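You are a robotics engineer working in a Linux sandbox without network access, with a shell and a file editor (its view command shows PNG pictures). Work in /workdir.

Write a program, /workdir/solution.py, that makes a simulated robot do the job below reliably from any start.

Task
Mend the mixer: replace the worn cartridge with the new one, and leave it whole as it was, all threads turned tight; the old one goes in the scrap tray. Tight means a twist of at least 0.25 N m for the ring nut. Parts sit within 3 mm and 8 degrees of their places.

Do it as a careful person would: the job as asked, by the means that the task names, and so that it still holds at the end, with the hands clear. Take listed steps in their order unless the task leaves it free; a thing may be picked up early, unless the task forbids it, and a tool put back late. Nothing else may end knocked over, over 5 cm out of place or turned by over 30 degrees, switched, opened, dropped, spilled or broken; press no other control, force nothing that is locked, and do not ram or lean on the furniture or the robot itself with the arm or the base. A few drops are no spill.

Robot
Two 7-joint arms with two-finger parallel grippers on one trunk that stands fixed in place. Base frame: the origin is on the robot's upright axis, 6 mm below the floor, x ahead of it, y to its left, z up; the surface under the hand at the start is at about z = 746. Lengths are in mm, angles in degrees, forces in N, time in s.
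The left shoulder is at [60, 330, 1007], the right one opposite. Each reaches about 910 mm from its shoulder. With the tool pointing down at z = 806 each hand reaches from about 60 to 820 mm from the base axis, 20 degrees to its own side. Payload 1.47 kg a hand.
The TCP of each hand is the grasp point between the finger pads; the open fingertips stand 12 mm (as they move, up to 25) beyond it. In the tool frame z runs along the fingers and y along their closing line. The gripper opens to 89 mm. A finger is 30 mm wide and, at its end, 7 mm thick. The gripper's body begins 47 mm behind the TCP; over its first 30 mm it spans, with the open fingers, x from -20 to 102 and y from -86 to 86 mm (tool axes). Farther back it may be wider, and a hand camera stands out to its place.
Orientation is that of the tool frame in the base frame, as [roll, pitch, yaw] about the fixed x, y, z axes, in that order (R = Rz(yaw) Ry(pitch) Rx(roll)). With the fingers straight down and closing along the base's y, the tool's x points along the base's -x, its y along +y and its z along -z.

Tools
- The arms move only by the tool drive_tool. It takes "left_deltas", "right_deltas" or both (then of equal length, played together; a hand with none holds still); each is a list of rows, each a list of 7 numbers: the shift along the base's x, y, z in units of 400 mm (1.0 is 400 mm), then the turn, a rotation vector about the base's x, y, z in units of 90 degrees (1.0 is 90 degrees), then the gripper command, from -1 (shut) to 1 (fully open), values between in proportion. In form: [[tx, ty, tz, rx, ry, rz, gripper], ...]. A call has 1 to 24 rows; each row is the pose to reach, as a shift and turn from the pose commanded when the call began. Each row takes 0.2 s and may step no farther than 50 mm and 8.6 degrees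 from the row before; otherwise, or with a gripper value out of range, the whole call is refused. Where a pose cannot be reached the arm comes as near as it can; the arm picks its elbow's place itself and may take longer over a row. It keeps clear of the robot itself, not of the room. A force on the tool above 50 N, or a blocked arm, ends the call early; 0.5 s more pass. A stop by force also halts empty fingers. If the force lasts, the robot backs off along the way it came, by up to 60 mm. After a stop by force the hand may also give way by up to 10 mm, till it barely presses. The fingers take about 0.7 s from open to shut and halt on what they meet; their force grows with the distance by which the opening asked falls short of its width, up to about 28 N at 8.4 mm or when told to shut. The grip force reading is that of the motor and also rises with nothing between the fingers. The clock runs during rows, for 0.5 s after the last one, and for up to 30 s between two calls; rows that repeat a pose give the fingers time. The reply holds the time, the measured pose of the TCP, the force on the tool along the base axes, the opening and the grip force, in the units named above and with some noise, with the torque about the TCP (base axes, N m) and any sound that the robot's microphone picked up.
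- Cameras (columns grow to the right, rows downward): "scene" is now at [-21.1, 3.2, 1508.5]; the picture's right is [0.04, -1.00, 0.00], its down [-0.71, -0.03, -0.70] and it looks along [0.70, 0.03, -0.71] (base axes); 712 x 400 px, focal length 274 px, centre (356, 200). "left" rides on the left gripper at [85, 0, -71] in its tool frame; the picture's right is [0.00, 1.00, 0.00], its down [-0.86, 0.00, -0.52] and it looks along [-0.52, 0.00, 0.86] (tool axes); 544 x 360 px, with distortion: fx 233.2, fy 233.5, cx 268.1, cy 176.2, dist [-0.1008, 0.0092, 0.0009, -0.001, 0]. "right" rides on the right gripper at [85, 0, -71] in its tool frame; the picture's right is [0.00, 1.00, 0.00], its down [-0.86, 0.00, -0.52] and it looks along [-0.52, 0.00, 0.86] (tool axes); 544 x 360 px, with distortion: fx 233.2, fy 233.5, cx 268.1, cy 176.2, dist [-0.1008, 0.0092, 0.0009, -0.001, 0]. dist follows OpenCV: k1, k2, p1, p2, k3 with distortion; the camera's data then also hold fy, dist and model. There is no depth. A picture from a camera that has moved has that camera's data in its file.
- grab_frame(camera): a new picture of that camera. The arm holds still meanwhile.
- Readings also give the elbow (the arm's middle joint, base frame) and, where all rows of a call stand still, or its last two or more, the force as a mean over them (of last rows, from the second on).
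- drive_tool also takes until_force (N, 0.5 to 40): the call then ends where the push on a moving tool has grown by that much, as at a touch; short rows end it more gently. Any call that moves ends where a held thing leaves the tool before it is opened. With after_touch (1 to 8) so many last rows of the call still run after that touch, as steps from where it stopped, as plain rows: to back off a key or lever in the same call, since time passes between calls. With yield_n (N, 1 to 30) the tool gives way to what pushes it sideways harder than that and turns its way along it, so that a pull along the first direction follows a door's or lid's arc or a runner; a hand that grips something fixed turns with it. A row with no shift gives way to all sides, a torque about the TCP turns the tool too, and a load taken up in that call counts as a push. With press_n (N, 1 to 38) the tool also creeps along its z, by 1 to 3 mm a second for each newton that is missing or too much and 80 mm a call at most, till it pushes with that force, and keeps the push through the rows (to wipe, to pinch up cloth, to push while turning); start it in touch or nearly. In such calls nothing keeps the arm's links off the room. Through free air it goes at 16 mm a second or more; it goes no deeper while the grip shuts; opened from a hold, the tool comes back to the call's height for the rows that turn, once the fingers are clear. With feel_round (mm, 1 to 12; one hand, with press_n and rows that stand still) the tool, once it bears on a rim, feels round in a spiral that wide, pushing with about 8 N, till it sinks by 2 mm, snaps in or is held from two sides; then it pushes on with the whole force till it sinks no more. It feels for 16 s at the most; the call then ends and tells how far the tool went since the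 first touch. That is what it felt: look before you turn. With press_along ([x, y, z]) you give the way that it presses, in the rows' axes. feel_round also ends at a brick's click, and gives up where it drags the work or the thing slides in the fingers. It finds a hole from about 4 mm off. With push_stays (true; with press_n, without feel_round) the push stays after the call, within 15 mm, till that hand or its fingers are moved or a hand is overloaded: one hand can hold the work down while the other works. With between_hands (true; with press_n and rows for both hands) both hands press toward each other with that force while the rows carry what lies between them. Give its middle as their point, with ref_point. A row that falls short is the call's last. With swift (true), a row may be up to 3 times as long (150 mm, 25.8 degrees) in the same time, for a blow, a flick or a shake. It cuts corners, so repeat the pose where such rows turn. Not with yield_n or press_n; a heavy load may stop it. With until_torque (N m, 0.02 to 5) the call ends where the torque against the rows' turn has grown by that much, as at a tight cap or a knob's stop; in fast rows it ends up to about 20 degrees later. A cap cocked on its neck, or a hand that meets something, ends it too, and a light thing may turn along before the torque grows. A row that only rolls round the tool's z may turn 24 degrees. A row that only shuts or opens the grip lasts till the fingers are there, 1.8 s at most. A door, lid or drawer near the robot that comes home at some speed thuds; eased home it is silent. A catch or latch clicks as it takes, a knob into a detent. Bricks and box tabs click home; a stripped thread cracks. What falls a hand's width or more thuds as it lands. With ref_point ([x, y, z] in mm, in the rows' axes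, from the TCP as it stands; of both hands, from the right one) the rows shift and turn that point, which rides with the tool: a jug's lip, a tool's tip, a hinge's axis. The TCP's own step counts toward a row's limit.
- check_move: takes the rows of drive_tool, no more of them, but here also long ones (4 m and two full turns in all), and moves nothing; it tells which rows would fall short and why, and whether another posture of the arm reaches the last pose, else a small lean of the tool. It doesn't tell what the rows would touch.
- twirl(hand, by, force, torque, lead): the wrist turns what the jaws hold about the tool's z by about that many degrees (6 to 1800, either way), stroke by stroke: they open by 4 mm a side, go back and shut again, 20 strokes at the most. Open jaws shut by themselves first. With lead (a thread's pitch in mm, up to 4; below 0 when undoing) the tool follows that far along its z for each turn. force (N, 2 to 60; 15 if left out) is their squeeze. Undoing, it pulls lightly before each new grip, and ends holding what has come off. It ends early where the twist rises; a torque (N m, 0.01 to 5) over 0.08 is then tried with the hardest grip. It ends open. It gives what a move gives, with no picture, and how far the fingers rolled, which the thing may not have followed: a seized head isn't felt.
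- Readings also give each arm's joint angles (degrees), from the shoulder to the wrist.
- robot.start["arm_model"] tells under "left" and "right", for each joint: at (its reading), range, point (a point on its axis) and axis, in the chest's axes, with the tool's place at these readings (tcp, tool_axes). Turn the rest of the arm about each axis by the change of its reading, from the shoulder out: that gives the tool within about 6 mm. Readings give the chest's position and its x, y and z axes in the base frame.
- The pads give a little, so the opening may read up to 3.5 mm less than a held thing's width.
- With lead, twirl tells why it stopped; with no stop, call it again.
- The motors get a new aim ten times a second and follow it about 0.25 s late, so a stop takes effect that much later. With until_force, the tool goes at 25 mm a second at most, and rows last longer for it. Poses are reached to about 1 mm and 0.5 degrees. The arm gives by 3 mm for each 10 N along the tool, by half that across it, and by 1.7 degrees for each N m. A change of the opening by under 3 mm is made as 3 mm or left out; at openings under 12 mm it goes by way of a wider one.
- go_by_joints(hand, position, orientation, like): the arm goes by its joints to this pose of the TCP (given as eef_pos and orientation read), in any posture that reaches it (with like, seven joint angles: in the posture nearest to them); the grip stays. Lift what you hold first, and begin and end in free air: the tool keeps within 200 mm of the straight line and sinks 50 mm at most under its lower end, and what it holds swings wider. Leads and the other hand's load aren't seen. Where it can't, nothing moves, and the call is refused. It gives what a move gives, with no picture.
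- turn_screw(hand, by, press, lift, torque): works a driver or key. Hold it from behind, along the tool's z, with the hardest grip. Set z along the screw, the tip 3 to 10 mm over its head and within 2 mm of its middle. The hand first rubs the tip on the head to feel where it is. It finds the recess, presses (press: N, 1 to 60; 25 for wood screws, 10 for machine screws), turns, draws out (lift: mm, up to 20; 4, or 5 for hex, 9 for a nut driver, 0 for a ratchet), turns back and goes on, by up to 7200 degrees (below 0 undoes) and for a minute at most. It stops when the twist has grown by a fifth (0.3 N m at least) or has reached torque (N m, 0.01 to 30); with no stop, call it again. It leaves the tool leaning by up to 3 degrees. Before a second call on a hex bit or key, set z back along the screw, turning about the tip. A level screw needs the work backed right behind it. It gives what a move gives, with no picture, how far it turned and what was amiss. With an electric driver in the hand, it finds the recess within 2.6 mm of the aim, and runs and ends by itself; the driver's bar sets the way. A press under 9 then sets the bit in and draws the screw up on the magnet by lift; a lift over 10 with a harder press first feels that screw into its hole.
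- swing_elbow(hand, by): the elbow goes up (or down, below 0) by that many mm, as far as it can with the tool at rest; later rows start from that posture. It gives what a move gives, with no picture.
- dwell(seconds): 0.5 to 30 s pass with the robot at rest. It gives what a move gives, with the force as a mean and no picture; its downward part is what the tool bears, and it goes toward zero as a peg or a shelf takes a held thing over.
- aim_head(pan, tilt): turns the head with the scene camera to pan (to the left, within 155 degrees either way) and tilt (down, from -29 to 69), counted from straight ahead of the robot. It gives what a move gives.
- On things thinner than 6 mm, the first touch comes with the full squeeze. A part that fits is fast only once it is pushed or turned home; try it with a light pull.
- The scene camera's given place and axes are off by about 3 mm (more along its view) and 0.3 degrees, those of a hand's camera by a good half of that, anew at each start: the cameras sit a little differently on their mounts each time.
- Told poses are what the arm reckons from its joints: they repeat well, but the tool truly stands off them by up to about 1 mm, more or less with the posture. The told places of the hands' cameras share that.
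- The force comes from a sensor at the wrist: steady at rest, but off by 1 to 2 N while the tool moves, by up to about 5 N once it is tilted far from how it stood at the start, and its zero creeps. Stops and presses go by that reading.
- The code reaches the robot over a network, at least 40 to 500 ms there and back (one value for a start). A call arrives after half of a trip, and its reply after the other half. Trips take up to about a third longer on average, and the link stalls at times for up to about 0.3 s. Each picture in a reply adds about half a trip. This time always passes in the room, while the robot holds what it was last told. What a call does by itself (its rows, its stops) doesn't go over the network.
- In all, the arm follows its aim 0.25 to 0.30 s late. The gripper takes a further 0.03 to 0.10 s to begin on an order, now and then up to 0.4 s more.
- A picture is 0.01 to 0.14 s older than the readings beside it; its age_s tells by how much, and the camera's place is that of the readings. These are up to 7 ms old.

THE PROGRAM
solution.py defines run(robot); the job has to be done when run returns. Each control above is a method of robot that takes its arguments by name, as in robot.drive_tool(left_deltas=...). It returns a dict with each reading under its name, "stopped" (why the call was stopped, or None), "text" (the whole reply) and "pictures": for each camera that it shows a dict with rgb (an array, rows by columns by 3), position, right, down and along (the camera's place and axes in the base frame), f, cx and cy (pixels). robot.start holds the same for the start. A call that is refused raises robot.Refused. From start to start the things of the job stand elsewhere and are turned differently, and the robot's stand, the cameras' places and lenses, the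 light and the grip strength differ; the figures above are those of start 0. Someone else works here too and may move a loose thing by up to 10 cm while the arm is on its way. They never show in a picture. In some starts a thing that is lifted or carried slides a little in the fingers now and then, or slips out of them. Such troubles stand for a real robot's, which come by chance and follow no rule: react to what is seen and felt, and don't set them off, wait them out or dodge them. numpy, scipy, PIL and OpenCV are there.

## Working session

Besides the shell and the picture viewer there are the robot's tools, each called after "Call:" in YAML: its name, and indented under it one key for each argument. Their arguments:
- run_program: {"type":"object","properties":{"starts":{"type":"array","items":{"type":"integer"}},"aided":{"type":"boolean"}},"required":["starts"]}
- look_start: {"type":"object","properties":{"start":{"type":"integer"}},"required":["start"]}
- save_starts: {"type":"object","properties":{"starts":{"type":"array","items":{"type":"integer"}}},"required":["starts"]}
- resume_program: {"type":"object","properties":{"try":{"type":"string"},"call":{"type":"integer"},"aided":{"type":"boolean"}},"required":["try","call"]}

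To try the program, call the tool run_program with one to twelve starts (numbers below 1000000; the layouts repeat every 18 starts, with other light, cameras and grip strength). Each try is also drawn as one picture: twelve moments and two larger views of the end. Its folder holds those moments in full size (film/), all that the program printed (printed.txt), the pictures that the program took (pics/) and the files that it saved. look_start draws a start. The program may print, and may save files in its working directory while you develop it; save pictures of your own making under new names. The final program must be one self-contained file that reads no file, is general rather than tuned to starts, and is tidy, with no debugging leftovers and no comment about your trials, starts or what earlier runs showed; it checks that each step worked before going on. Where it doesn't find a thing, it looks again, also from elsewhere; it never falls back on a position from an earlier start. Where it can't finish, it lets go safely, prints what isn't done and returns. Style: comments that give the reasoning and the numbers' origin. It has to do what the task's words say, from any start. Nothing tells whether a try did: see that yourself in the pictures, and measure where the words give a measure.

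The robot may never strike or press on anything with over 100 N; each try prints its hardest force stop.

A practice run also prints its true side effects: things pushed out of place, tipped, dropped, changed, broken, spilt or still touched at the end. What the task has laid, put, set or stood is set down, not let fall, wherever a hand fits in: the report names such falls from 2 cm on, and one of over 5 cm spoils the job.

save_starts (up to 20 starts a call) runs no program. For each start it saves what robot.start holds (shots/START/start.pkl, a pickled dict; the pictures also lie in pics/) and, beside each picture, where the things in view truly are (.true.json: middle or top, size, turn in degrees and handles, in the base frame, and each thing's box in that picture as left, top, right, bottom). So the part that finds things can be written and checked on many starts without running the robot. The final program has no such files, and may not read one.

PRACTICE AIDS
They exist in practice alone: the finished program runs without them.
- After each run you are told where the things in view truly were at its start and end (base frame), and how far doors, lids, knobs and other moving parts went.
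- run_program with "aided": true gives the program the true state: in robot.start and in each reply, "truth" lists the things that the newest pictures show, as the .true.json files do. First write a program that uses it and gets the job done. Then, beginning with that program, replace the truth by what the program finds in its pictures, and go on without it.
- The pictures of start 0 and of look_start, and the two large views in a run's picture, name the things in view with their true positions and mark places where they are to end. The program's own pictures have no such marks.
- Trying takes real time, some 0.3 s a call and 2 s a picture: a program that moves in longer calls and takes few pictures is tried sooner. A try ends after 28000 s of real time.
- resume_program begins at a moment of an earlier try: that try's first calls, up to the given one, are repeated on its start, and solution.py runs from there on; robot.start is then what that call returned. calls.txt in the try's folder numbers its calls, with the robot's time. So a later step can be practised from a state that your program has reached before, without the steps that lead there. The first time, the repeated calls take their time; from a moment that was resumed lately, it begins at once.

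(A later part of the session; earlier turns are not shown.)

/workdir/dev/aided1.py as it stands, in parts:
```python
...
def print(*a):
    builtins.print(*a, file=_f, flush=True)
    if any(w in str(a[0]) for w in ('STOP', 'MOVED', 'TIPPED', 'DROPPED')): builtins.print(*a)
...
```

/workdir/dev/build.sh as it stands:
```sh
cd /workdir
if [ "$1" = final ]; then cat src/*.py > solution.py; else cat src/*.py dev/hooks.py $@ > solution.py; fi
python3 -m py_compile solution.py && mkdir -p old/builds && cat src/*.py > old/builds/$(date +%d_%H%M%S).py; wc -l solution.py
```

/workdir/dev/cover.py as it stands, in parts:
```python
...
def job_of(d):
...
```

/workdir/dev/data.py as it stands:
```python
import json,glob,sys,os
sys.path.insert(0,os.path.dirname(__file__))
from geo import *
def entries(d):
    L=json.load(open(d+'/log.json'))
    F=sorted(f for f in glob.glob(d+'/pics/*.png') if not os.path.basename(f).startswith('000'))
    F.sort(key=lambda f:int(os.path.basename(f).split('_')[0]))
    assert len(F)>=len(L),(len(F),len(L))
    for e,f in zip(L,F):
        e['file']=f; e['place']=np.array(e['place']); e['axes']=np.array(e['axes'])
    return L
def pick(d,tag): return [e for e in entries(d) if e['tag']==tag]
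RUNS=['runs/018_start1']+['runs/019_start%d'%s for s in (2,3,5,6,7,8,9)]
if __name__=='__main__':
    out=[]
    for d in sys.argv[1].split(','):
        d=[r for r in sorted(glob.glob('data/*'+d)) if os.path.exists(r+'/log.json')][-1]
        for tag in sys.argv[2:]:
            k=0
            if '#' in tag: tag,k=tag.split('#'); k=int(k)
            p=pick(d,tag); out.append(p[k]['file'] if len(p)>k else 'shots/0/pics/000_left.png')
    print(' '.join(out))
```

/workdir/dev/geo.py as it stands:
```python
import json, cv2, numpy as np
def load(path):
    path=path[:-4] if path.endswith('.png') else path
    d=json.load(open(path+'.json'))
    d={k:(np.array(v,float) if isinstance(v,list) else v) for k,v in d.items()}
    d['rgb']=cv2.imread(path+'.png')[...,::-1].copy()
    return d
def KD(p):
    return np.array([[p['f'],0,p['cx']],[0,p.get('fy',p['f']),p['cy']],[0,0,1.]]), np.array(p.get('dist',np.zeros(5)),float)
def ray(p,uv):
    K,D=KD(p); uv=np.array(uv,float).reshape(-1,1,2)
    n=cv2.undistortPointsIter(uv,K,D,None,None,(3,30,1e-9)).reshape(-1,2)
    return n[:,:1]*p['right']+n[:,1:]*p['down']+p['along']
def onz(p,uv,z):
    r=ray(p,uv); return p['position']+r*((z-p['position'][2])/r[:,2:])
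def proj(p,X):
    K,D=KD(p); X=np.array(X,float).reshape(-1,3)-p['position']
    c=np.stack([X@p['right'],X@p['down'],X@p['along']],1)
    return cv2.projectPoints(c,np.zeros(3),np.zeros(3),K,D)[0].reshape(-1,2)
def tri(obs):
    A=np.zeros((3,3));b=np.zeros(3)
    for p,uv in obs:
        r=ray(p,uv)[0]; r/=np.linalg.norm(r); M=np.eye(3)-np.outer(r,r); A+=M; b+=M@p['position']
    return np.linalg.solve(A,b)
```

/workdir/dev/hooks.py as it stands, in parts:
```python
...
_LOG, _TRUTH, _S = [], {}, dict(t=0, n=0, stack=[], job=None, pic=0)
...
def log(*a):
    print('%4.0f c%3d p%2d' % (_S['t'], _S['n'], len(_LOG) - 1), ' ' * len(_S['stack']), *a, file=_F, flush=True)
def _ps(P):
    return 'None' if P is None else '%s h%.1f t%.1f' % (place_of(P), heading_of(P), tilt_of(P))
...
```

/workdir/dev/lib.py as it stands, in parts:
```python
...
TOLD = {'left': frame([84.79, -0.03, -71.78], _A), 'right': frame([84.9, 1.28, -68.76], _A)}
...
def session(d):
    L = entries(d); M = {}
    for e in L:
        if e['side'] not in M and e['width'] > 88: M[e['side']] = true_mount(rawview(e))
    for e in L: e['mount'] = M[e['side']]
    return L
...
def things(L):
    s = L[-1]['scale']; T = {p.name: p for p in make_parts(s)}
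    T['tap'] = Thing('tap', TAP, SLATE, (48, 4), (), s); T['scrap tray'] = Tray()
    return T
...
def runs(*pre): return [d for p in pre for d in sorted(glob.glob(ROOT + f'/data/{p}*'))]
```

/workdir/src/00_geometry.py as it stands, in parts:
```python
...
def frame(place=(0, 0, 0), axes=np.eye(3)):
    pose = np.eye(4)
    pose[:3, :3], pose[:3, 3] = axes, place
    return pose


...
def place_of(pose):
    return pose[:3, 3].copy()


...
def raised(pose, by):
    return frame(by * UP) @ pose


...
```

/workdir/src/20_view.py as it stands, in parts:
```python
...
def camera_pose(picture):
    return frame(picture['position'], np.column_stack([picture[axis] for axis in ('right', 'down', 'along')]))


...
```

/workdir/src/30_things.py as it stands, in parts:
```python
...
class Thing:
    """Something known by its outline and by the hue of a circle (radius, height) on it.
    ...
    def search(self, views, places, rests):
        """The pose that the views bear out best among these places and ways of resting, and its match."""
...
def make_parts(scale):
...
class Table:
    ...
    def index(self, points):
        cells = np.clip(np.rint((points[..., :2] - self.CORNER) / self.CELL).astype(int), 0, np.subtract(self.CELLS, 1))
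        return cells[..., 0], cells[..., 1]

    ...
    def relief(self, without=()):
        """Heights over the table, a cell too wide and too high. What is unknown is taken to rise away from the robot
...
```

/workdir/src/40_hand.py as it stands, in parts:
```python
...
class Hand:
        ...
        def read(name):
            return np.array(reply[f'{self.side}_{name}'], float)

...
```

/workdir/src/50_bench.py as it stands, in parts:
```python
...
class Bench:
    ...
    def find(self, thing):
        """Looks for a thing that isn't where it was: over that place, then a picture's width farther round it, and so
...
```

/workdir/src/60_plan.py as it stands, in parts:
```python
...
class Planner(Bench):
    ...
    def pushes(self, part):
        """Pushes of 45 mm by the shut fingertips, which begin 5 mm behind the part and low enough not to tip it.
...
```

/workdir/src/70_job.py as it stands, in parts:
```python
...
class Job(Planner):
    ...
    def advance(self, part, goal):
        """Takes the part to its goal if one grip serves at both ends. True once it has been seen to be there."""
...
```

Call:
resume_program:
  try: "046_start309"
  call: 44

```text
start 309: the program ran to its end; ended at 153 s after 0 calls; force stops 0; side effects: mx lever is still touched; picture: runs/052_start309/film.png
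truly, at the start (base frame, mm): new cartridge middle [642.0, -207.0, 768.0], turned -112.0 degrees; dome cover middle [710.0, 128.0, 831.0], turned -88.0 degrees; tap lever middle [680.0, 127.0, 864.0], turned -88.0 degrees; scrap top [805.0, -190.0, 736.0], turned -76.0 degrees
truly, at the end (base frame, mm): new cartridge middle [642.0, -207.0, 768.0], turned -112.0 degrees; dome cover middle [710.0, 128.0, 831.0], turned -88.0 degrees; tap lever middle [680.0, 127.0, 864.0], turned -88.0 degrees; scrap top [805.0, -190.0, 736.0], turned -76.0 degrees; leaflet middle [913.0, 167.0, 870.0], turned -94.0 degrees; scrap tray middle [805.0, -190.0, 746.0], turned -76.0 degrees
t: 152.7 | left_eef_pos: [710.1, 127.8, 877.1] | left_orientation: [180.0, 0.7, -8.1] | left_wrist_force: [-2.6, 2.2, -0.4] | left_mean force: [-2.66, 2.15, -0.33] | left_wrist_torque: [0.04, 0.07, -0.03] | left_grip_width: 40.8 | left_gripper_force: 27.8 | right joints allow a turn about the tool's z of: [280.0, -250.0] | stops so far: 1
```

Call:
resume_program:
  try: "046_start309"
  call: 45

```text
start 309: the program ran to its end; ended at 154 s after 0 calls; force stops 0; side effects: mx lever is still touched; picture: runs/053_start309/film.png
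truly, at the start (base frame, mm): new cartridge middle [642.0, -207.0, 768.0], turned -112.0 degrees; dome cover middle [710.0, 128.0, 831.0], turned -88.0 degrees; tap lever middle [680.0, 127.0, 864.0], turned -88.0 degrees; scrap top [805.0, -190.0, 736.0], turned -76.0 degrees
truly, at the end (base frame, mm): new cartridge middle [642.0, -207.0, 768.0], turned -112.0 degrees; dome cover middle [710.0, 128.0, 831.0], turned -88.0 degrees; tap lever middle [680.0, 127.0, 864.0], turned -88.0 degrees; scrap top [805.0, -190.0, 736.0], turned -76.0 degrees; leaflet middle [913.0, 167.0, 870.0], turned -94.0 degrees; scrap tray middle [805.0, -190.0, 746.0], turned -76.0 degrees
t: 154.1 | left_eef_pos: [710.1, 127.8, 877.1] | left_orientation: [180.0, 0.7, -8.1] | left_wrist_force: [-2.7, 2.2, -0.3] | left_wrist_torque: [0.05, 0.06, -0.04] | left_grip_width: 40.8 | left_gripper_force: 27.8 | right joints allow a turn about the tool's z of: [280.0, -250.0] | stops so far: 1
```

```bash
cd /workdir; sed -n 28,40p runs/047_start309/log.joints; cat > solution.py <<'E'
def show(r):
    extra=[l for l in r['text'].split('\n') if l and not l.startswith(('left_','right_','chest','head','t:')) and 'allow' not in l]
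    print(r['left_eef_pos'],r['left_wrist_force'],r['left_wrist_torque'],r['left_joint angles'],extra)
def run(robot):
    show(robot.start)
    for k in range(10):
        r=robot.drive_tool(left_deltas=[[0,0,1.5/400,0,0,0,-1],[0,0,3/400,0,0,0,-1]]); show(r)
        if 'pop' in r['text'] or r['stopped']: break
    print(robot.check_move(left_deltas=[[0,0,z/400,0,0,0,-1] for z in (1,5,10,20,30,40)])['text'])
E
```

```text
35 left 710.0 128.0 876.0 0 | 7.0 50.0 18.0 59.0 -15.0 72.0 15.0 | -0.0 72.0 9.0 32.0
36 left 714.0 126.0 901.0 1 | 7.0 49.0 19.0 57.0 -14.0 74.0 15.0 | -0.0 73.0 9.0 29.0
37 left 710.0 127.0 901.0 0 | 8.0 50.0 18.0 57.0 -14.0 76.0 15.0 | -0.0 75.0 9.0 28.0
38 left 710.0 128.0 900.0 0 | 8.0 50.0 18.0 57.0 -14.0 76.0 15.0 | -0.0 75.0 9.0 28.0
39 left 673.0 278.0 783.0 0 | -9.0 42.0 17.0 91.0 -14.0 50.0 5.0 | -0.0 49.0 -4.0 110.0
41 left 673.0 280.0 784.0 0 | -9.0 42.0 17.0 91.0 -14.0 50.0 6.0 | -0.0 49.0 -3.0 110.0
42 left 673.0 280.0 758.0 0 | -8.0 44.0 16.0 90.0 -15.0 47.0 6.0 | -0.0 46.0 -3.0 110.0
43 left 673.0 280.0 758.0 0 | -8.0 44.0 16.0 90.0 -15.0 47.0 6.0 | -0.0 46.0 -3.0 110.0
44 left 672.0 280.0 788.0 0 | -9.0 41.0 17.0 91.0 -14.0 50.0 5.0 | -0.0 49.0 -3.0 111.0
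46 left 710.0 128.0 896.0 0 | 7.0 50.0 19.0 57.0 -15.0 76.0 6.0 | 0.0 75.0 -1.0 28.0
47 left 710.0 128.0 895.0 0 | 7.0 50.0 19.0 57.0 -15.0 75.0 6.0 | 0.0 75.0 -1.0 28.0
48 left 711.0 128.0 841.0 0 | 7.0 52.0 18.0 62.0 -15.0 68.0 6.0 | 0.0 67.0 -1.0 37.0
49 left 709.0 128.0 839.0 0 | 7.0 52.0 18.0 62.0 -15.0 68.0 6.0 | 0.0 67.0 -1.0 39.0
```

Call:
resume_program:
  try: "046_start309"
  call: 32

```text
start 309: the program ran to its end; ended at 144 s after 6 calls; force stops 0; side effects: mx lever is still touched; picture: runs/054_start309/film.png
truly, at the start (base frame, mm): new cartridge middle [642.0, -207.0, 768.0], turned -112.0 degrees; dome cover middle [710.0, 128.0, 831.0], turned -88.0 degrees; tap lever middle [680.0, 127.0, 864.0], turned -88.0 degrees; scrap top [805.0, -190.0, 736.0], turned -76.0 degrees
truly, at the end (base frame, mm): new cartridge middle [642.0, -207.0, 768.0], turned -112.0 degrees; dome cover middle [710.0, 128.0, 831.0], turned -88.0 degrees; tap lever middle [680.0, 127.0, 879.0], turned -88.0 degrees; scrap top [805.0, -190.0, 736.0], turned -76.0 degrees; leaflet middle [913.0, 167.0, 870.0], turned -94.0 degrees; scrap tray middle [805.0, -190.0, 746.0], turned -76.0 degrees
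[709.9, 127.8, 877.0] [0.2, 0.0, 0.0] [0.0, 0.01, 0.0] [7.3, 50.4, 18.3, 59.1, -14.6, 72.6, 15.7] []
[709.9, 127.9, 877.0] [1.5, -0.6, -5.7] [-0.03, -0.05, 0.0] [7.3, 50.4, 18.3, 59.2, -14.5, 72.6, 15.7] []
[709.9, 127.9, 877.0] [1.0, -0.6, -13.7] [-0.11, -0.1, 0.01] [7.2, 50.3, 18.3, 59.3, -14.5, 72.6, 15.7] []
[709.9, 127.9, 877.0] [2.8, -0.9, -17.5] [-0.12, -0.14, 0.01] [7.2, 50.3, 18.3, 59.2, -14.4, 72.6, 15.7] []
[709.9, 127.9, 877.0] [5.0, -1.6, -21.3] [-0.12, -0.18, 0.0] [7.3, 50.4, 18.3, 59.0, -14.4, 72.8, 15.6] []
[709.3, 127.6, 892.0] [0.1, -0.3, -1.0] [0.05, 0.01, 0.0] [7.5, 49.8, 18.4, 57.6, -14.3, 74.6, 15.5] ['heard: pop']
every row is in reach
```

```bash
cd /workdir; cat > solution.py <<'E'
def show(r):
    extra=[l for l in r['text'].split('\n') if l and not l.startswith(('left_','right_','chest','head','t:')) and 'allow' not in l]
    print(r['left_eef_pos'],r['left_orientation'],r['left_wrist_force'],r['left_wrist_torque'],r['left_joint angles'],extra)
def run(robot):
    show(robot.start)
    for k in range(10):
        r=robot.drive_tool(left_deltas=[[0,0,-1.5/400,0,0,0,-1],[0,0,-3/400,0,0,0,-1]]); show(r)
        if 'pop' in r['text'] or r['stopped']: break
E
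```

```text
(no output)
```

Call:
resume_program:
  try: "046_start309"
  call: 42

```text
start 309: the program ran to its end; ended at 163 s after 10 calls; force stops 0; side effects: mx lever is still touched; picture: runs/055_start309/film.png
truly, at the start (base frame, mm): new cartridge middle [642.0, -207.0, 768.0], turned -112.0 degrees; dome cover middle [710.0, 128.0, 831.0], turned -88.0 degrees; tap lever middle [680.0, 127.0, 864.0], turned -88.0 degrees; scrap top [805.0, -190.0, 736.0], turned -76.0 degrees
truly, at the end (base frame, mm): new cartridge middle [642.0, -207.0, 768.0], turned -112.0 degrees; dome cover middle [710.0, 128.0, 831.0], turned -88.0 degrees; tap lever middle [680.0, 127.0, 864.0], turned -88.0 degrees; scrap top [805.0, -190.0, 736.0], turned -76.0 degrees; leaflet middle [913.0, 167.0, 870.0], turned -94.0 degrees; scrap tray middle [805.0, -190.0, 746.0], turned -76.0 degrees
[710.1, 127.8, 877.1] [180.0, 0.8, -8.0] [3.7, -0.3, -21.3] [-0.05, -0.06, -0.24] [7.6, 51.1, 18.2, 57.7, -14.5, 73.9, 15.5] []
[710.1, 127.8, 877.1] [180.0, 0.8, -8.0] [3.2, 0.0, -21.1] [-0.05, 0.1, -0.23] [7.6, 51.1, 18.2, 57.7, -14.5, 73.9, 15.5] []
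[710.0, 127.8, 877.1] [-180.0, 0.7, -8.0] [1.4, 0.1, -20.2] [-0.03, 0.16, -0.23] [7.6, 51.0, 18.1, 57.9, -14.5, 73.7, 15.5] []
[710.0, 127.8, 877.1] [180.0, 0.5, -8.0] [-0.6, 0.0, -19.8] [-0.02, 0.19, -0.23] [7.6, 50.7, 18.1, 58.3, -14.5, 73.3, 15.6] []
[709.9, 127.8, 877.2] [180.0, 0.3, -8.0] [-2.2, 0.4, -19.5] [-0.03, 0.24, -0.21] [7.5, 50.5, 18.1, 58.8, -14.5, 73.0, 15.6] []
[709.9, 127.8, 877.2] [180.0, 0.2, -8.0] [-3.9, 0.9, -19.3] [-0.03, 0.25, -0.21] [7.5, 50.3, 18.0, 59.2, -14.5, 72.6, 15.7] []
[709.8, 127.8, 877.2] [-180.0, 0.0, -8.0] [-6.0, 1.4, -17.8] [0.01, 0.29, -0.2] [7.4, 50.1, 18.0, 59.5, -14.5, 72.4, 15.7] []
[709.8, 127.8, 877.2] [-179.9, -0.1, -8.0] [-8.0, 2.1, -14.2] [0.05, 0.35, -0.19] [7.5, 50.1, 18.0, 59.6, -14.5, 72.2, 15.8] []
[709.8, 127.8, 877.2] [-179.9, -0.1, -8.0] [-10.2, 2.8, -10.5] [0.1, 0.39, -0.22] [7.5, 50.0, 18.0, 59.8, -14.5, 72.0, 15.8] []
[709.8, 127.8, 877.2] [-179.9, -0.2, -8.0] [-12.6, 3.7, -6.7] [0.11, 0.4, -0.2] [7.4, 49.9, 17.9, 60.0, -14.5, 71.9, 15.8] []
[709.7, 127.8, 877.2] [-179.8, -0.4, -8.0] [-14.3, 4.3, 0.1] [0.17, 0.46, -0.2] [7.5, 49.8, 17.9, 60.2, -14.6, 71.7, 15.9] []
```

```bash
cd /workdir; python3 - <<'E'
import glob,re,collections
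R=collections.defaultdict(list)
for f in sorted(glob.glob('data/*/log.txt')):
    L=open(f).read().split('\n'); tap=re.search(r'measure_tap \S+ \[ ?([\d.]+) +([-\d.]+)',L[0] if L else '')
    for k,l in enumerate(L):
        m=re.search(r'take_off (lever|dome|worn|stop)',l)
        if m and 'strain' in L[k-1]:
            s=re.search(r'n(\d+) gone ([-\d.]+) peak ([-\d.]+) side ([\d.]+)',L[k-1])
            if s and tap: R[m.group(1)].append((float(s.group(3)),int(s.group(1)),round(((float(tap.group(1))-60)**2+(float(tap.group(2))-330)**2)**.5),f.split('start')[1].split('/')[0]))
for n,v in R.items():
    u={x[3]:x for x in v}; v=sorted(u.values())
    print(n,len(v),'peaks',dict(collections.Counter(int(x[0]//2*2) for x in v)),'steps',dict(sorted(collections.Counter(x[1] for x in v).items())))
    print('   ',v[-10:])
E
```

```text
lever 62 peaks {10: 1, 12: 6, 14: 4, 16: 28, 18: 16, 20: 5, 22: 2} steps {4: 7, 5: 37, 6: 13, 7: 2, 8: 2, 9: 1}
    [(19.2, 6, 629, '224'), (19.3, 5, 629, '231'), (19.9, 8, 642, '146'), (20.1, 6, 661, '232'), (20.1, 6, 681, '154'), (20.2, 6, 700, '202'), (20.7, 6, 681, '309'), (21.4, 9, 684, '153'), (22.0, 6, 670, '174'), (22.3, 8, 681, '208')]
dome 62 peaks {0: 2, 4: 1, 6: 1, 8: 5, 10: 21, 12: 16, 14: 5, 16: 6, 18: 4, 20: 1} steps {3: 3, 4: 29, 5: 18, 6: 6, 7: 6}
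    [(16.6, 7, 616, '223'), (16.9, 6, 616, '151'), (17.2, 6, 639, '204'), (17.3, 6, 700, '220'), (17.8, 5, 641, '218'), (18.2, 6, 679, '180'), (18.6, 7, 629, '224'), (18.7, 7, 661, '232'), (19.0, 7, 700, '148'), (20.0, 7, 679, '216')]
stop 59 peaks {-2: 8, 0: 51} steps {3: 59}
    [(0.4, 3, 641, '218'), (0.4, 3, 644, '209'), (0.4, 3, 661, '233'), (0.4, 3, 681, '309'), (0.5, 3, 629, '231'), (0.5, 3, 660, '301'), (0.5, 3, 670, '210'), (0.6, 3, 627, '206'), (0.6, 3, 638, '150'), (0.7, 3, 681, '147')]
worn 59 peaks {6: 1, 8: 6, 10: 14, 12: 10, 14: 9, 16: 9, 18: 9, 20: 1} steps {6: 1, 7: 1, 11: 8, 12: 24, 13: 17, 14: 5, 15: 3}
    [(18.1, 12, 649, '145'), (18.3, 15, 629, '177'), (18.5, 14, 681, '154'), (18.6, 12, 639, '204'), (18.6, 13, 643, '203'), (19.0, 14, 641, '218'), (19.3, 14, 629, '231'), (19.4, 13, 638, '150'), (19.7, 15, 685, '225'), (20.2, 14, 669, '228')]
```

```bash
cd /workdir; cat > dev/raw.py <<'E'
import numpy as np
def show(r,tag=''):
    extra=[l for l in r['text'].split('\n') if l and not l.startswith(('left_','right_','chest','head','t:')) and 'allow' not in l and 'so far' not in l]
    print(tag,r['left_eef_pos'],r['left_wrist_force'],np.round(r['left_joint angles']).astype(int).tolist(),*extra)
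def mv(robot,x=0,y=0,z=0,rx=0,ry=0,g=-1,n=2,**k):
    return robot.drive_tool(left_deltas=[[x/400*s,y/400*s,z/400*s,rx/90*s,ry/90*s,0,g] for s in np.arange(1,n+1)/n],**k)
E
cat dev/raw.py > solution.py; cat >> solution.py <<'E'
def cap(robot,tag):
    mv(robot,g=-1,n=1); mv(robot,x=4.8,y=-1.5,n=4)
    for z in (12,6,6):
        r=mv(robot,z=z,n=8); show(r,tag)
        if 'pop' in r['text']: raise SystemExit
    mv(robot,x=-4.8,y=1.5,z=-24,n=10); mv(robot,g=0.2,n=1)
def run(robot):
    try:
        cap(robot,'plain')
        show(robot.swing_elbow(hand='left',by=-80),'down'); cap(robot,'down')
        show(robot.swing_elbow(hand='left',by=200),'up'); cap(robot,'up')
        mv(robot,ry=-14.3,rx=-4.4,g=0.2,n=4); cap(robot,'lean')
    except SystemExit: pass
E
```

```text
(no output)
```

Call:
resume_program:
  try: "046_start309"
  call: 32

```text
start 309: the program ran to its end; ended at 165 s after 13 calls; force stops 0; side effects: mx lever is still touched; picture: runs/056_start309/film.png
truly, at the start (base frame, mm): new cartridge middle [642.0, -207.0, 768.0], turned -112.0 degrees; dome cover middle [710.0, 128.0, 831.0], turned -88.0 degrees; tap lever middle [680.0, 127.0, 864.0], turned -88.0 degrees; scrap top [805.0, -190.0, 736.0], turned -76.0 degrees
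truly, at the end (base frame, mm): new cartridge middle [642.0, -207.0, 768.0], turned -112.0 degrees; dome cover middle [710.0, 128.0, 831.0], turned -88.0 degrees; tap lever middle [684.0, 125.0, 888.0], turned -88.0 degrees; scrap top [805.0, -190.0, 736.0], turned -76.0 degrees; leaflet middle [913.0, 167.0, 870.0], turned -94.0 degrees; scrap tray middle [805.0, -190.0, 746.0], turned -76.0 degrees
plain [710.3, 127.8, 877.0] [-4.4, 2.0, -12.2] [8, 52, 18, 56, -14, 75, 15]
plain [710.3, 127.8, 877.0] [-2.5, 1.1, -20.4] [8, 52, 18, 56, -14, 75, 15]
plain [710.4, 127.8, 877.1] [-1.6, 2.1, -20.3] [8, 52, 18, 55, -14, 76, 15]
down [710.1, 128.4, 877.0] [0.1, 0.1, -0.2] [-14, 75, 84, 56, -74, 94, 33]
down [710.2, 127.6, 876.7] [-9.3, 2.3, -14.1] [-12, 75, 84, 53, -73, 95, 32]
down [710.3, 127.6, 876.7] [-6.9, 1.1, -22.3] [-12, 75, 83, 53, -73, 95, 32]
down [714.3, 126.0, 900.8] [0.1, 0.0, -1.1] [-11, 73, 84, 50, -73, 96, 31] heard: pop
```

```bash
cd /workdir; ls runs/046_start301/pics | grep png | wc -l; grep grab runs/046_start301/calls.txt | awk '{printf "%s(%s) ", $1, $2}'; ls runs/046_start301/pics | grep png | sed -n 20,36p | tr '\n' ' '; python3 - <<'E'
import glob,cv2,numpy as np
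F=sorted(f for f in glob.glob('runs/046_start301/pics/*.png') if '000_' not in f)
I=[cv2.resize(cv2.imread(f),None,fx=.7,fy=.7,interpolation=cv2.INTER_AREA) for f in F[19:31]]
for i,f in zip(I,F[19:31]): cv2.putText(i,f.split('/')[-1],(2,14),0,.5,(0,255,255))
cv2.imwrite('pics/m.png',np.vstack([np.hstack(I[k:k+4]) for k in (0,4,8)]))
E
```

```text
102
5(14.9) 7(18.1) 9(21.3) 12(28.6) 14(31.8) 16(35.0) 18(56.7) 21(66.9) 24(74.2) 39(125.2) 44(132.8) 56(158.0) 61(164.4) 73(185.0) 78(191.6) 91(314.7) 96(321.1) 120(354.4) 125(363.0) 128(371.1) 131(375.9) 142(392.9) 144(395.7) 146(403.3) 149(411.8) 159(450.0) 161(452.8) 163(460.5) 166(468.6) 176(498.6) 178(501.4) 180(508.9) 183(517.0) 193(551.2) 195(553.8) 197(568.8) 200(577.3) 210(608.7) 212(611.4) 214(627.0) 217(635.5) 227(666.5) 229(669.1) 231(684.2) 234(692.6) 246(735.5) 248(738.4) 250(745.8) 253(753.9) 262(782.1) 264(784.9) 266(792.5) 269(800.5) 279(831.1) 281(833.9) 283(841.4) 286(849.5) 295(878.1) 297(881.0) 299(888.6) 302(896.7) 312(931.0) 314(933.6) 316(948.8) 319(957.3) 328(987.8) 330(990.4) 332(1005.4) 335(1013.7) 347(1054.4) 349(1057.2) 351(1064.6) 354(1072.7) 363(1100.4) 365(1103.2) 367(1110.5) 370(1118.7) 378(1139.5) 380(1142.4) 382(1149.9) 385(1158.2) 395(1186.2) 397(1188.9) 399(1196.6) 402(1204.8) 413(1243.2) 415(1245.8) 417(1260.3) 420(1268.8) 426(1290.0) 429(1294.6) 432(1301.2) 434(1304.0) 436(1311.7) 439(1319.8) 448(1346.5) 450(1349.3) 452(1356.6) 455(1364.7) 118_left.png 143_left.png 149_left.png 152_left.png 156_left.png 167_left.png 170_left.png 172_left.png 175_left.png 186_left.png 189_left.png 191_left.png 194_left.png 205_left.png 207_left.png 210_left.png 213_left.png 
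```

View /workdir/pics/m.png

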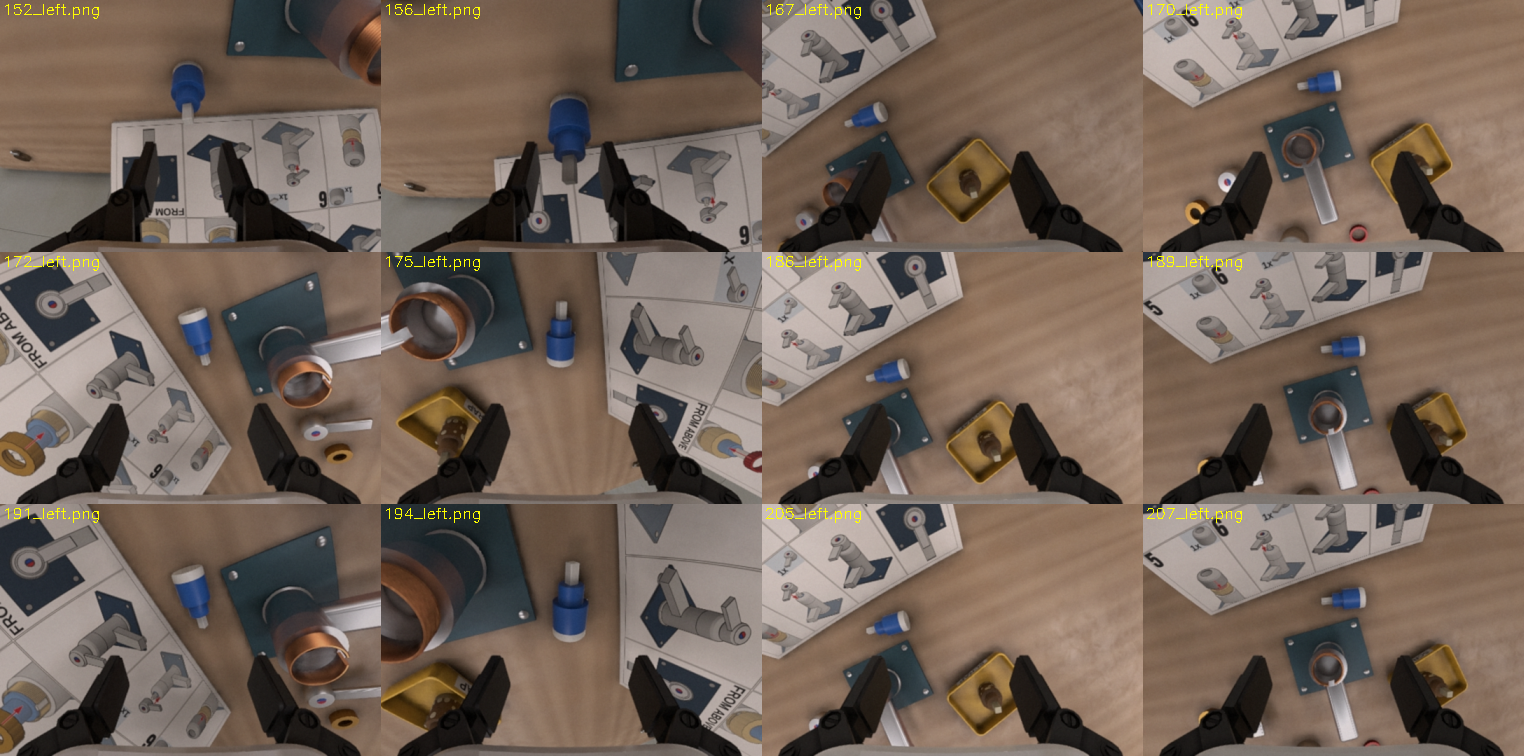

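```bash
cd /workdir; cat dev/lib.py; sed -n 120,140p dev/hooks.py; cat dev/keep.sh
```

```text
import sys, os, glob, json, pickle
sys.path.insert(0, os.path.dirname(__file__))
from data import entries, pick
from geo import load
ROOT = os.path.dirname(os.path.dirname(os.path.abspath(__file__)))
for f in sorted(glob.glob(ROOT + '/' + os.environ.get('SRC', 'src') + '/*.py')):
    exec(compile(open(f).read(), f, 'exec'))
np.set_printoptions(suppress=True, precision=2, linewidth=200)
_A = np.array([[0, -0.8561, -0.5168], [1, 0, 0], [0, -0.5168, 0.8561]])
TOLD = {'left': frame([84.79, -0.03, -71.78], _A), 'right': frame([84.9, 1.28, -68.76], _A)}
def rawview(e, mount=None):
    p = load(e['file']); t = TOLD[e['side']]
    return View(p, camera_pose(p) @ inv(t), t if mount is None else mount, e['width'])
def truth(L):
    k = {}
    for e in L:
        for t in e['truth']: k[t['name']] = t
    return k
def draw(view, items, box=None, sc=4, gam=0.7, pad=12, label=''):
    P = [view.project(s.outline(p, view)[0]) for s, p in items]
    if box is None and not len(np.vstack(P)): box, sc = (0, 0, 544, 360), sc * 100 / 544
    if box is None:
        A = np.vstack(P); c = (A.min(0) + A.max(0)) / 2; h = (A.max(0) - A.min(0)).max() / 2 + pad
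        box = (c[0] - h, c[1] - h, c[0] + h, c[1] + h); sc = sc * 100 / (2 * h)
    M = np.array([[sc, 0, -sc * box[0]], [0, sc, -sc * box[1]]], float)
    im = cv2.warpAffine((255 * (view.rgb[..., ::-1] / 255.) ** gam).astype(np.uint8), M, (round(sc * (box[2] - box[0])), round(sc * (box[3] - box[1]))), flags=cv2.INTER_CUBIC)
    for Q, col in zip(P, ((0, 255, 0), (255, 0, 255), (255, 255, 0), (0, 0, 255)) * 3):
        for q in Q: cv2.circle(im, tuple(int(round(v)) for v in (q - box[:2]) * sc), 1, col, -1)
    cv2.putText(im, label, (3, 12), 0, 0.45, (0, 255, 255), 1)
    return im
def sheet(ims, cols, out='pics/m.png'):
    h = max(i.shape[0] for i in ims); w = max(i.shape[1] for i in ims)
    M = np.zeros((-(-len(ims) // cols) * h, cols * w, 3), np.uint8)
    for k, i in enumerate(ims): M[k // cols * h:k // cols * h + i.shape[0], k % cols * w:k % cols * w + i.shape[1]] = i if i.ndim == 3 else i[..., None]
    cv2.imwrite(os.path.join(ROOT, out), M)
SURV = sorted(glob.glob(ROOT + '/data/02[23]_*'))
def session(d):
    L = entries(d); M = {}
    for e in L:
        if e['side'] not in M and e['width'] > 88: M[e['side']] = true_mount(rawview(e))
    for e in L: e['mount'] = M[e['side']]
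    return L
def view(e): return rawview(e, e['mount'])
def tune(mk, p, obs, names, span=1.5, step=0.1, only=None):
    """obs: (view, pose) ; coordinate scan on the model's numbers"""
    for k in only or names:
        ds = np.arange(-span, span + 1e-6, step); sc = []
        for d in ds:
            q = dict(p); q[k] += d; S = mk(q); t = 0; n = 0
            for v, P in obs:
                pts, nn = S.outline(P, v)
                if len(pts): t += np.sqrt(v.steepness(v.project(pts)[:, None], nn)).sum(); n += len(pts)
            sc.append(t / n)
        sc = np.convolve(np.pad(sc, 1, 'edge'), [.25, .5, .25], 'valid')
        p[k] = round(p[k] + ds[np.argmax(sc)], 2)
    return p
NAMES = {'lever': 'tap lever', 'dome': 'dome cover', 'stop ring': 'hot stop ring'}
def things(L):
    s = L[-1]['scale']; T = {p.name: p for p in make_parts(s)}
    T['tap'] = Thing('tap', TAP, SLATE, (48, 4), (), s); T['scrap tray'] = Tray()
    return T
def true_pose(thing, t):
    P = standing(at(t['centre'], t['foot_top_z'][0]), t['yaw'] - 90 * (thing.name != 'scrap tray'))
    pts = thing.shape.points
    return P @ frame(-at((pts.min(0) + pts.max(0)) / 2, 0))
def seen_truth(e, name): return next((t for t in e['truth'] if t['name'] == NAMES.get(name, name)), None)
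def runs(*pre): return [d for p in pre for d in sorted(glob.glob(ROOT + f'/data/{p}*'))]
_run = run
def run(robot):
    try:
        _run(_Spy(robot))
    except Exception:
        log(traceback.format_exc()); raise
    finally:
        log('END cpu %.0f' % time.process_time())
        json.dump(_LOG, open('log.json', 'w'))
for d in "$@"; do n=data/$(basename $d); mkdir -p $n; cp -r $d/pics $d/log.* $n/; done
```

```bash
cd /workdir/dev; cat > mkresume.py <<'E'
"""mkresume.py RUN k PART [n]: state of picture k of a logged run -> dev/resume.py, which finds PART and brings it to the tap"""
from cover import *
import base64, zlib
d=runs(sys.argv[1])[0]; L=session(d); j,T=job_of(d); e=L[int(sys.argv[2])]
told={x['side']:(inv(frame(x['place'],np.array(x['axes'])))@camera_pose(load(x['file']))).tolist() for x in L[:6]}
S=dict(known=j.table.known.tolist(),level=e['level'],scale=e['scale'],poses=e['poses'],told={k:v.tolist() for k,v in TOLD.items()},mount={x['side']:x['mount'].tolist() for x in L[:6]},shoulder={h.side:h.shoulder.tolist() for h in j.hands})
open('resume.py','w').write(f'''

import base64, zlib
_ST = json.loads(zlib.decompress(base64.b64decode({base64.b64encode(zlib.compress(json.dumps(S).encode()))!r})))
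def _run(robot):
    st = robot.start; st['arm_model'] = {{s: dict(point=[np.subtract(p, st['chest position'])]) for s, p in _ST['shoulder'].items()}}
    st['pictures'] = {{s: dict(position=X, right=X, down=Y, along=UP) for s in ('left', 'right')}}
    j = _S['job'] = Job(robot); s = _S['scale'] = _ST['scale']; j.table.level, j.table.known, j.fitter = _ST['level'], np.uint8(_ST['known']), j.hands[1]
    for h in j.hands: h.told_mount, h.mount = np.array(_ST['told'][h.side]), np.array(_ST['mount'][h.side])
    j.tap = Thing('tap', TAP, SLATE, (48, 4), (), s); T = {{t.name: t for t in (j.tap, j.tray, *make_parts(s))}}
    for n, t in T.items():
        t.pose = np.array(_ST['poses'][n]); j.table.things.append(t)
        if isinstance(t, Part): t.home = raised(j.tap.pose, t.seat)
    p = T[{sys.argv[3]!r}]; j.find(p)
    for _ in range({(sys.argv[4:] or [5])[0]}):
        if j.advance(p, 'tap'): break
_po2 = Job.push_out
def _po3(self, part):
    b = min(self.pushes(part), key=lambda p: p.cost, default=None)
    if b: log('PUSH', round(b.cost), b.hand.side, _ps(b.start), place_of(b.end) - place_of(b.start))
    return _po2(self, part)
Job.push_out = _po3
''')
E
python3 mkresume.py 047_start301 19 'new cartridge' 4; cd ..; sh dev/build.sh dev/resume.py
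```

```text
1751 solution.py
```

Call:
resume_program:
  try: "046_start301"
  call: 144
  aided: true

```text
start 301: the program ran to its end; ended at 662 s after 79 calls; force stops 0; side effects: none; picture: runs/057_start301/film.png
truly, at the start (base frame, mm): new cartridge middle [793.0, 91.0, 777.0], turned 104.0 degrees; dome cover middle [706.0, 196.0, 841.0], turned -86.0 degrees; tap lever middle [676.0, 194.0, 875.0], turned -86.0 degrees; scrap top [624.0, 29.0, 745.0], turned 108.0 degrees; scrap tray middle [624.0, 29.0, 754.0], turned 108.0 degrees
truly, at the end (base frame, mm): new cartridge middle [801.0, 150.0, 758.0], turned 174.0 degrees; hot stop ring middle [514.0, 153.0, 745.0], turned -86.0 degrees; dome cover middle [532.0, 273.0, 759.0], turned -87.0 degrees; tap lever middle [646.0, 349.0, 755.0], turned -86.0 degrees; worn cartridge middle [624.0, 31.0, 781.0], turned -102.0 degrees; scrap top [624.0, 29.0, 745.0], turned 108.0 degrees; leaflet middle [952.0, 198.0, 876.0], turned -83.0 degrees; scrap tray middle [624.0, 29.0, 754.0], turned 108.0 degrees
```

```bash
cd /workdir; grep -E "PUSH|find|sink|said|blocked" runs/057_start301/log.txt | sed 's/  */ /g' | cut -c1-190; sh dev/keep.sh runs/057_start301; cd dev; cat > t31.py <<'E'
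from cover import *
d=runs('047_start301')[0]; L=session(d); j,T=job_of(d)
for n,P in L[19]['poses'].items(): T[n].pose=np.array(P)
r=j.table.relief([T['new cartridge']])
im=cv2.applyColorMap(np.uint8(np.sqrt(r/270)*255),cv2.COLORMAP_JET)[::-1,::-1]
im=cv2.resize(im[20:200,40:280],None,fx=4,fy=4,interpolation=cv2.INTER_NEAREST); cv2.imwrite('../pics/m.png',im)
for y in (60,90,130,170,210): print(y,[ (x,int(r[j.table.index(np.array([x,y,0.]))])) for x in range(820,900,10)])
E
python3 t31.py
```

```text
 417 c 9 p 3 find new cartridge None m0.83 [796.1 115.2 758. ] h-6.5 t90.0 ERR [ 0.5 0.9 -0.4] yaw -90.5 truetilt 90 (6s cpu)
 417 c 9 p 3 PUSH 25 left [783.7 -8.5 778.3] h120.0 t152.0 [ 0. 50. 0.]
 443 c 12 p 3 sink False 
 477 c 26 p 7 find new cartridge None m0.80 [796.1 115.3 758.2] h-6.4 t90.0 ERR [ 0.5 1. -0.2] yaw -90.4 truetilt 90 (6s cpu)
 477 c 26 p 7 PUSH 35 right [817.6 5.7 775.2] h-15.0 t120.0 [-12.9 48.3 0. ]
 502 c 30 p 7 sink False 
 542 c 43 p11 find new cartridge None m0.57 [795.1 114.5 759.3] h172.8 t90.0 ERR [-1.5 0.3 -0.1] yaw 88.8 truetilt 90 (15s cpu)
 542 c 43 p11 PUSH 34 right [817.2 4.7 773.3] h-15.0 t120.0 [-12.9 48.3 0. ]
 564 c 47 p11 sink False 
 602 c 60 p15 find new cartridge None m0.57 [795.3 114.5 759.3] h173.0 t90.0 ERR [-1.4 0.3 -0.1] yaw 89.0 truetilt 90 (15s cpu)
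 602 c 60 p15 PUSH 38 left [783.2 -9.4 776.6] h120.0 t152.0 [ 0. 50. 0.]
 629 c 65 p15 sink False 
 662 c 79 p19 find new cartridge None m0.62 [796.2 115.5 759.3] h174.2 t90.0 ERR [-1.6 1.4 -0. ] yaw 90.2 truetilt 90 (6s cpu)
60 [(820, 0), (830, 0), (840, 0), (850, 0), (860, 0), (870, 24), (880, 49), (890, 74)]
90 [(820, 8), (830, 0), (840, 0), (850, 0), (860, 16), (870, 49), (880, 74), (890, 99)]
130 [(820, 0), (830, 0), (840, 0), (850, 0), (860, 24), (870, 57), (880, 82), (890, 107)]
170 [(820, 0), (830, 0), (840, 0), (850, 16), (860, 41), (870, 74), (880, 99), (890, 123)]
210 [(820, 0), (830, 0), (840, 0), (850, 24), (860, 49), (870, 82), (880, 107), (890, 132)]
```

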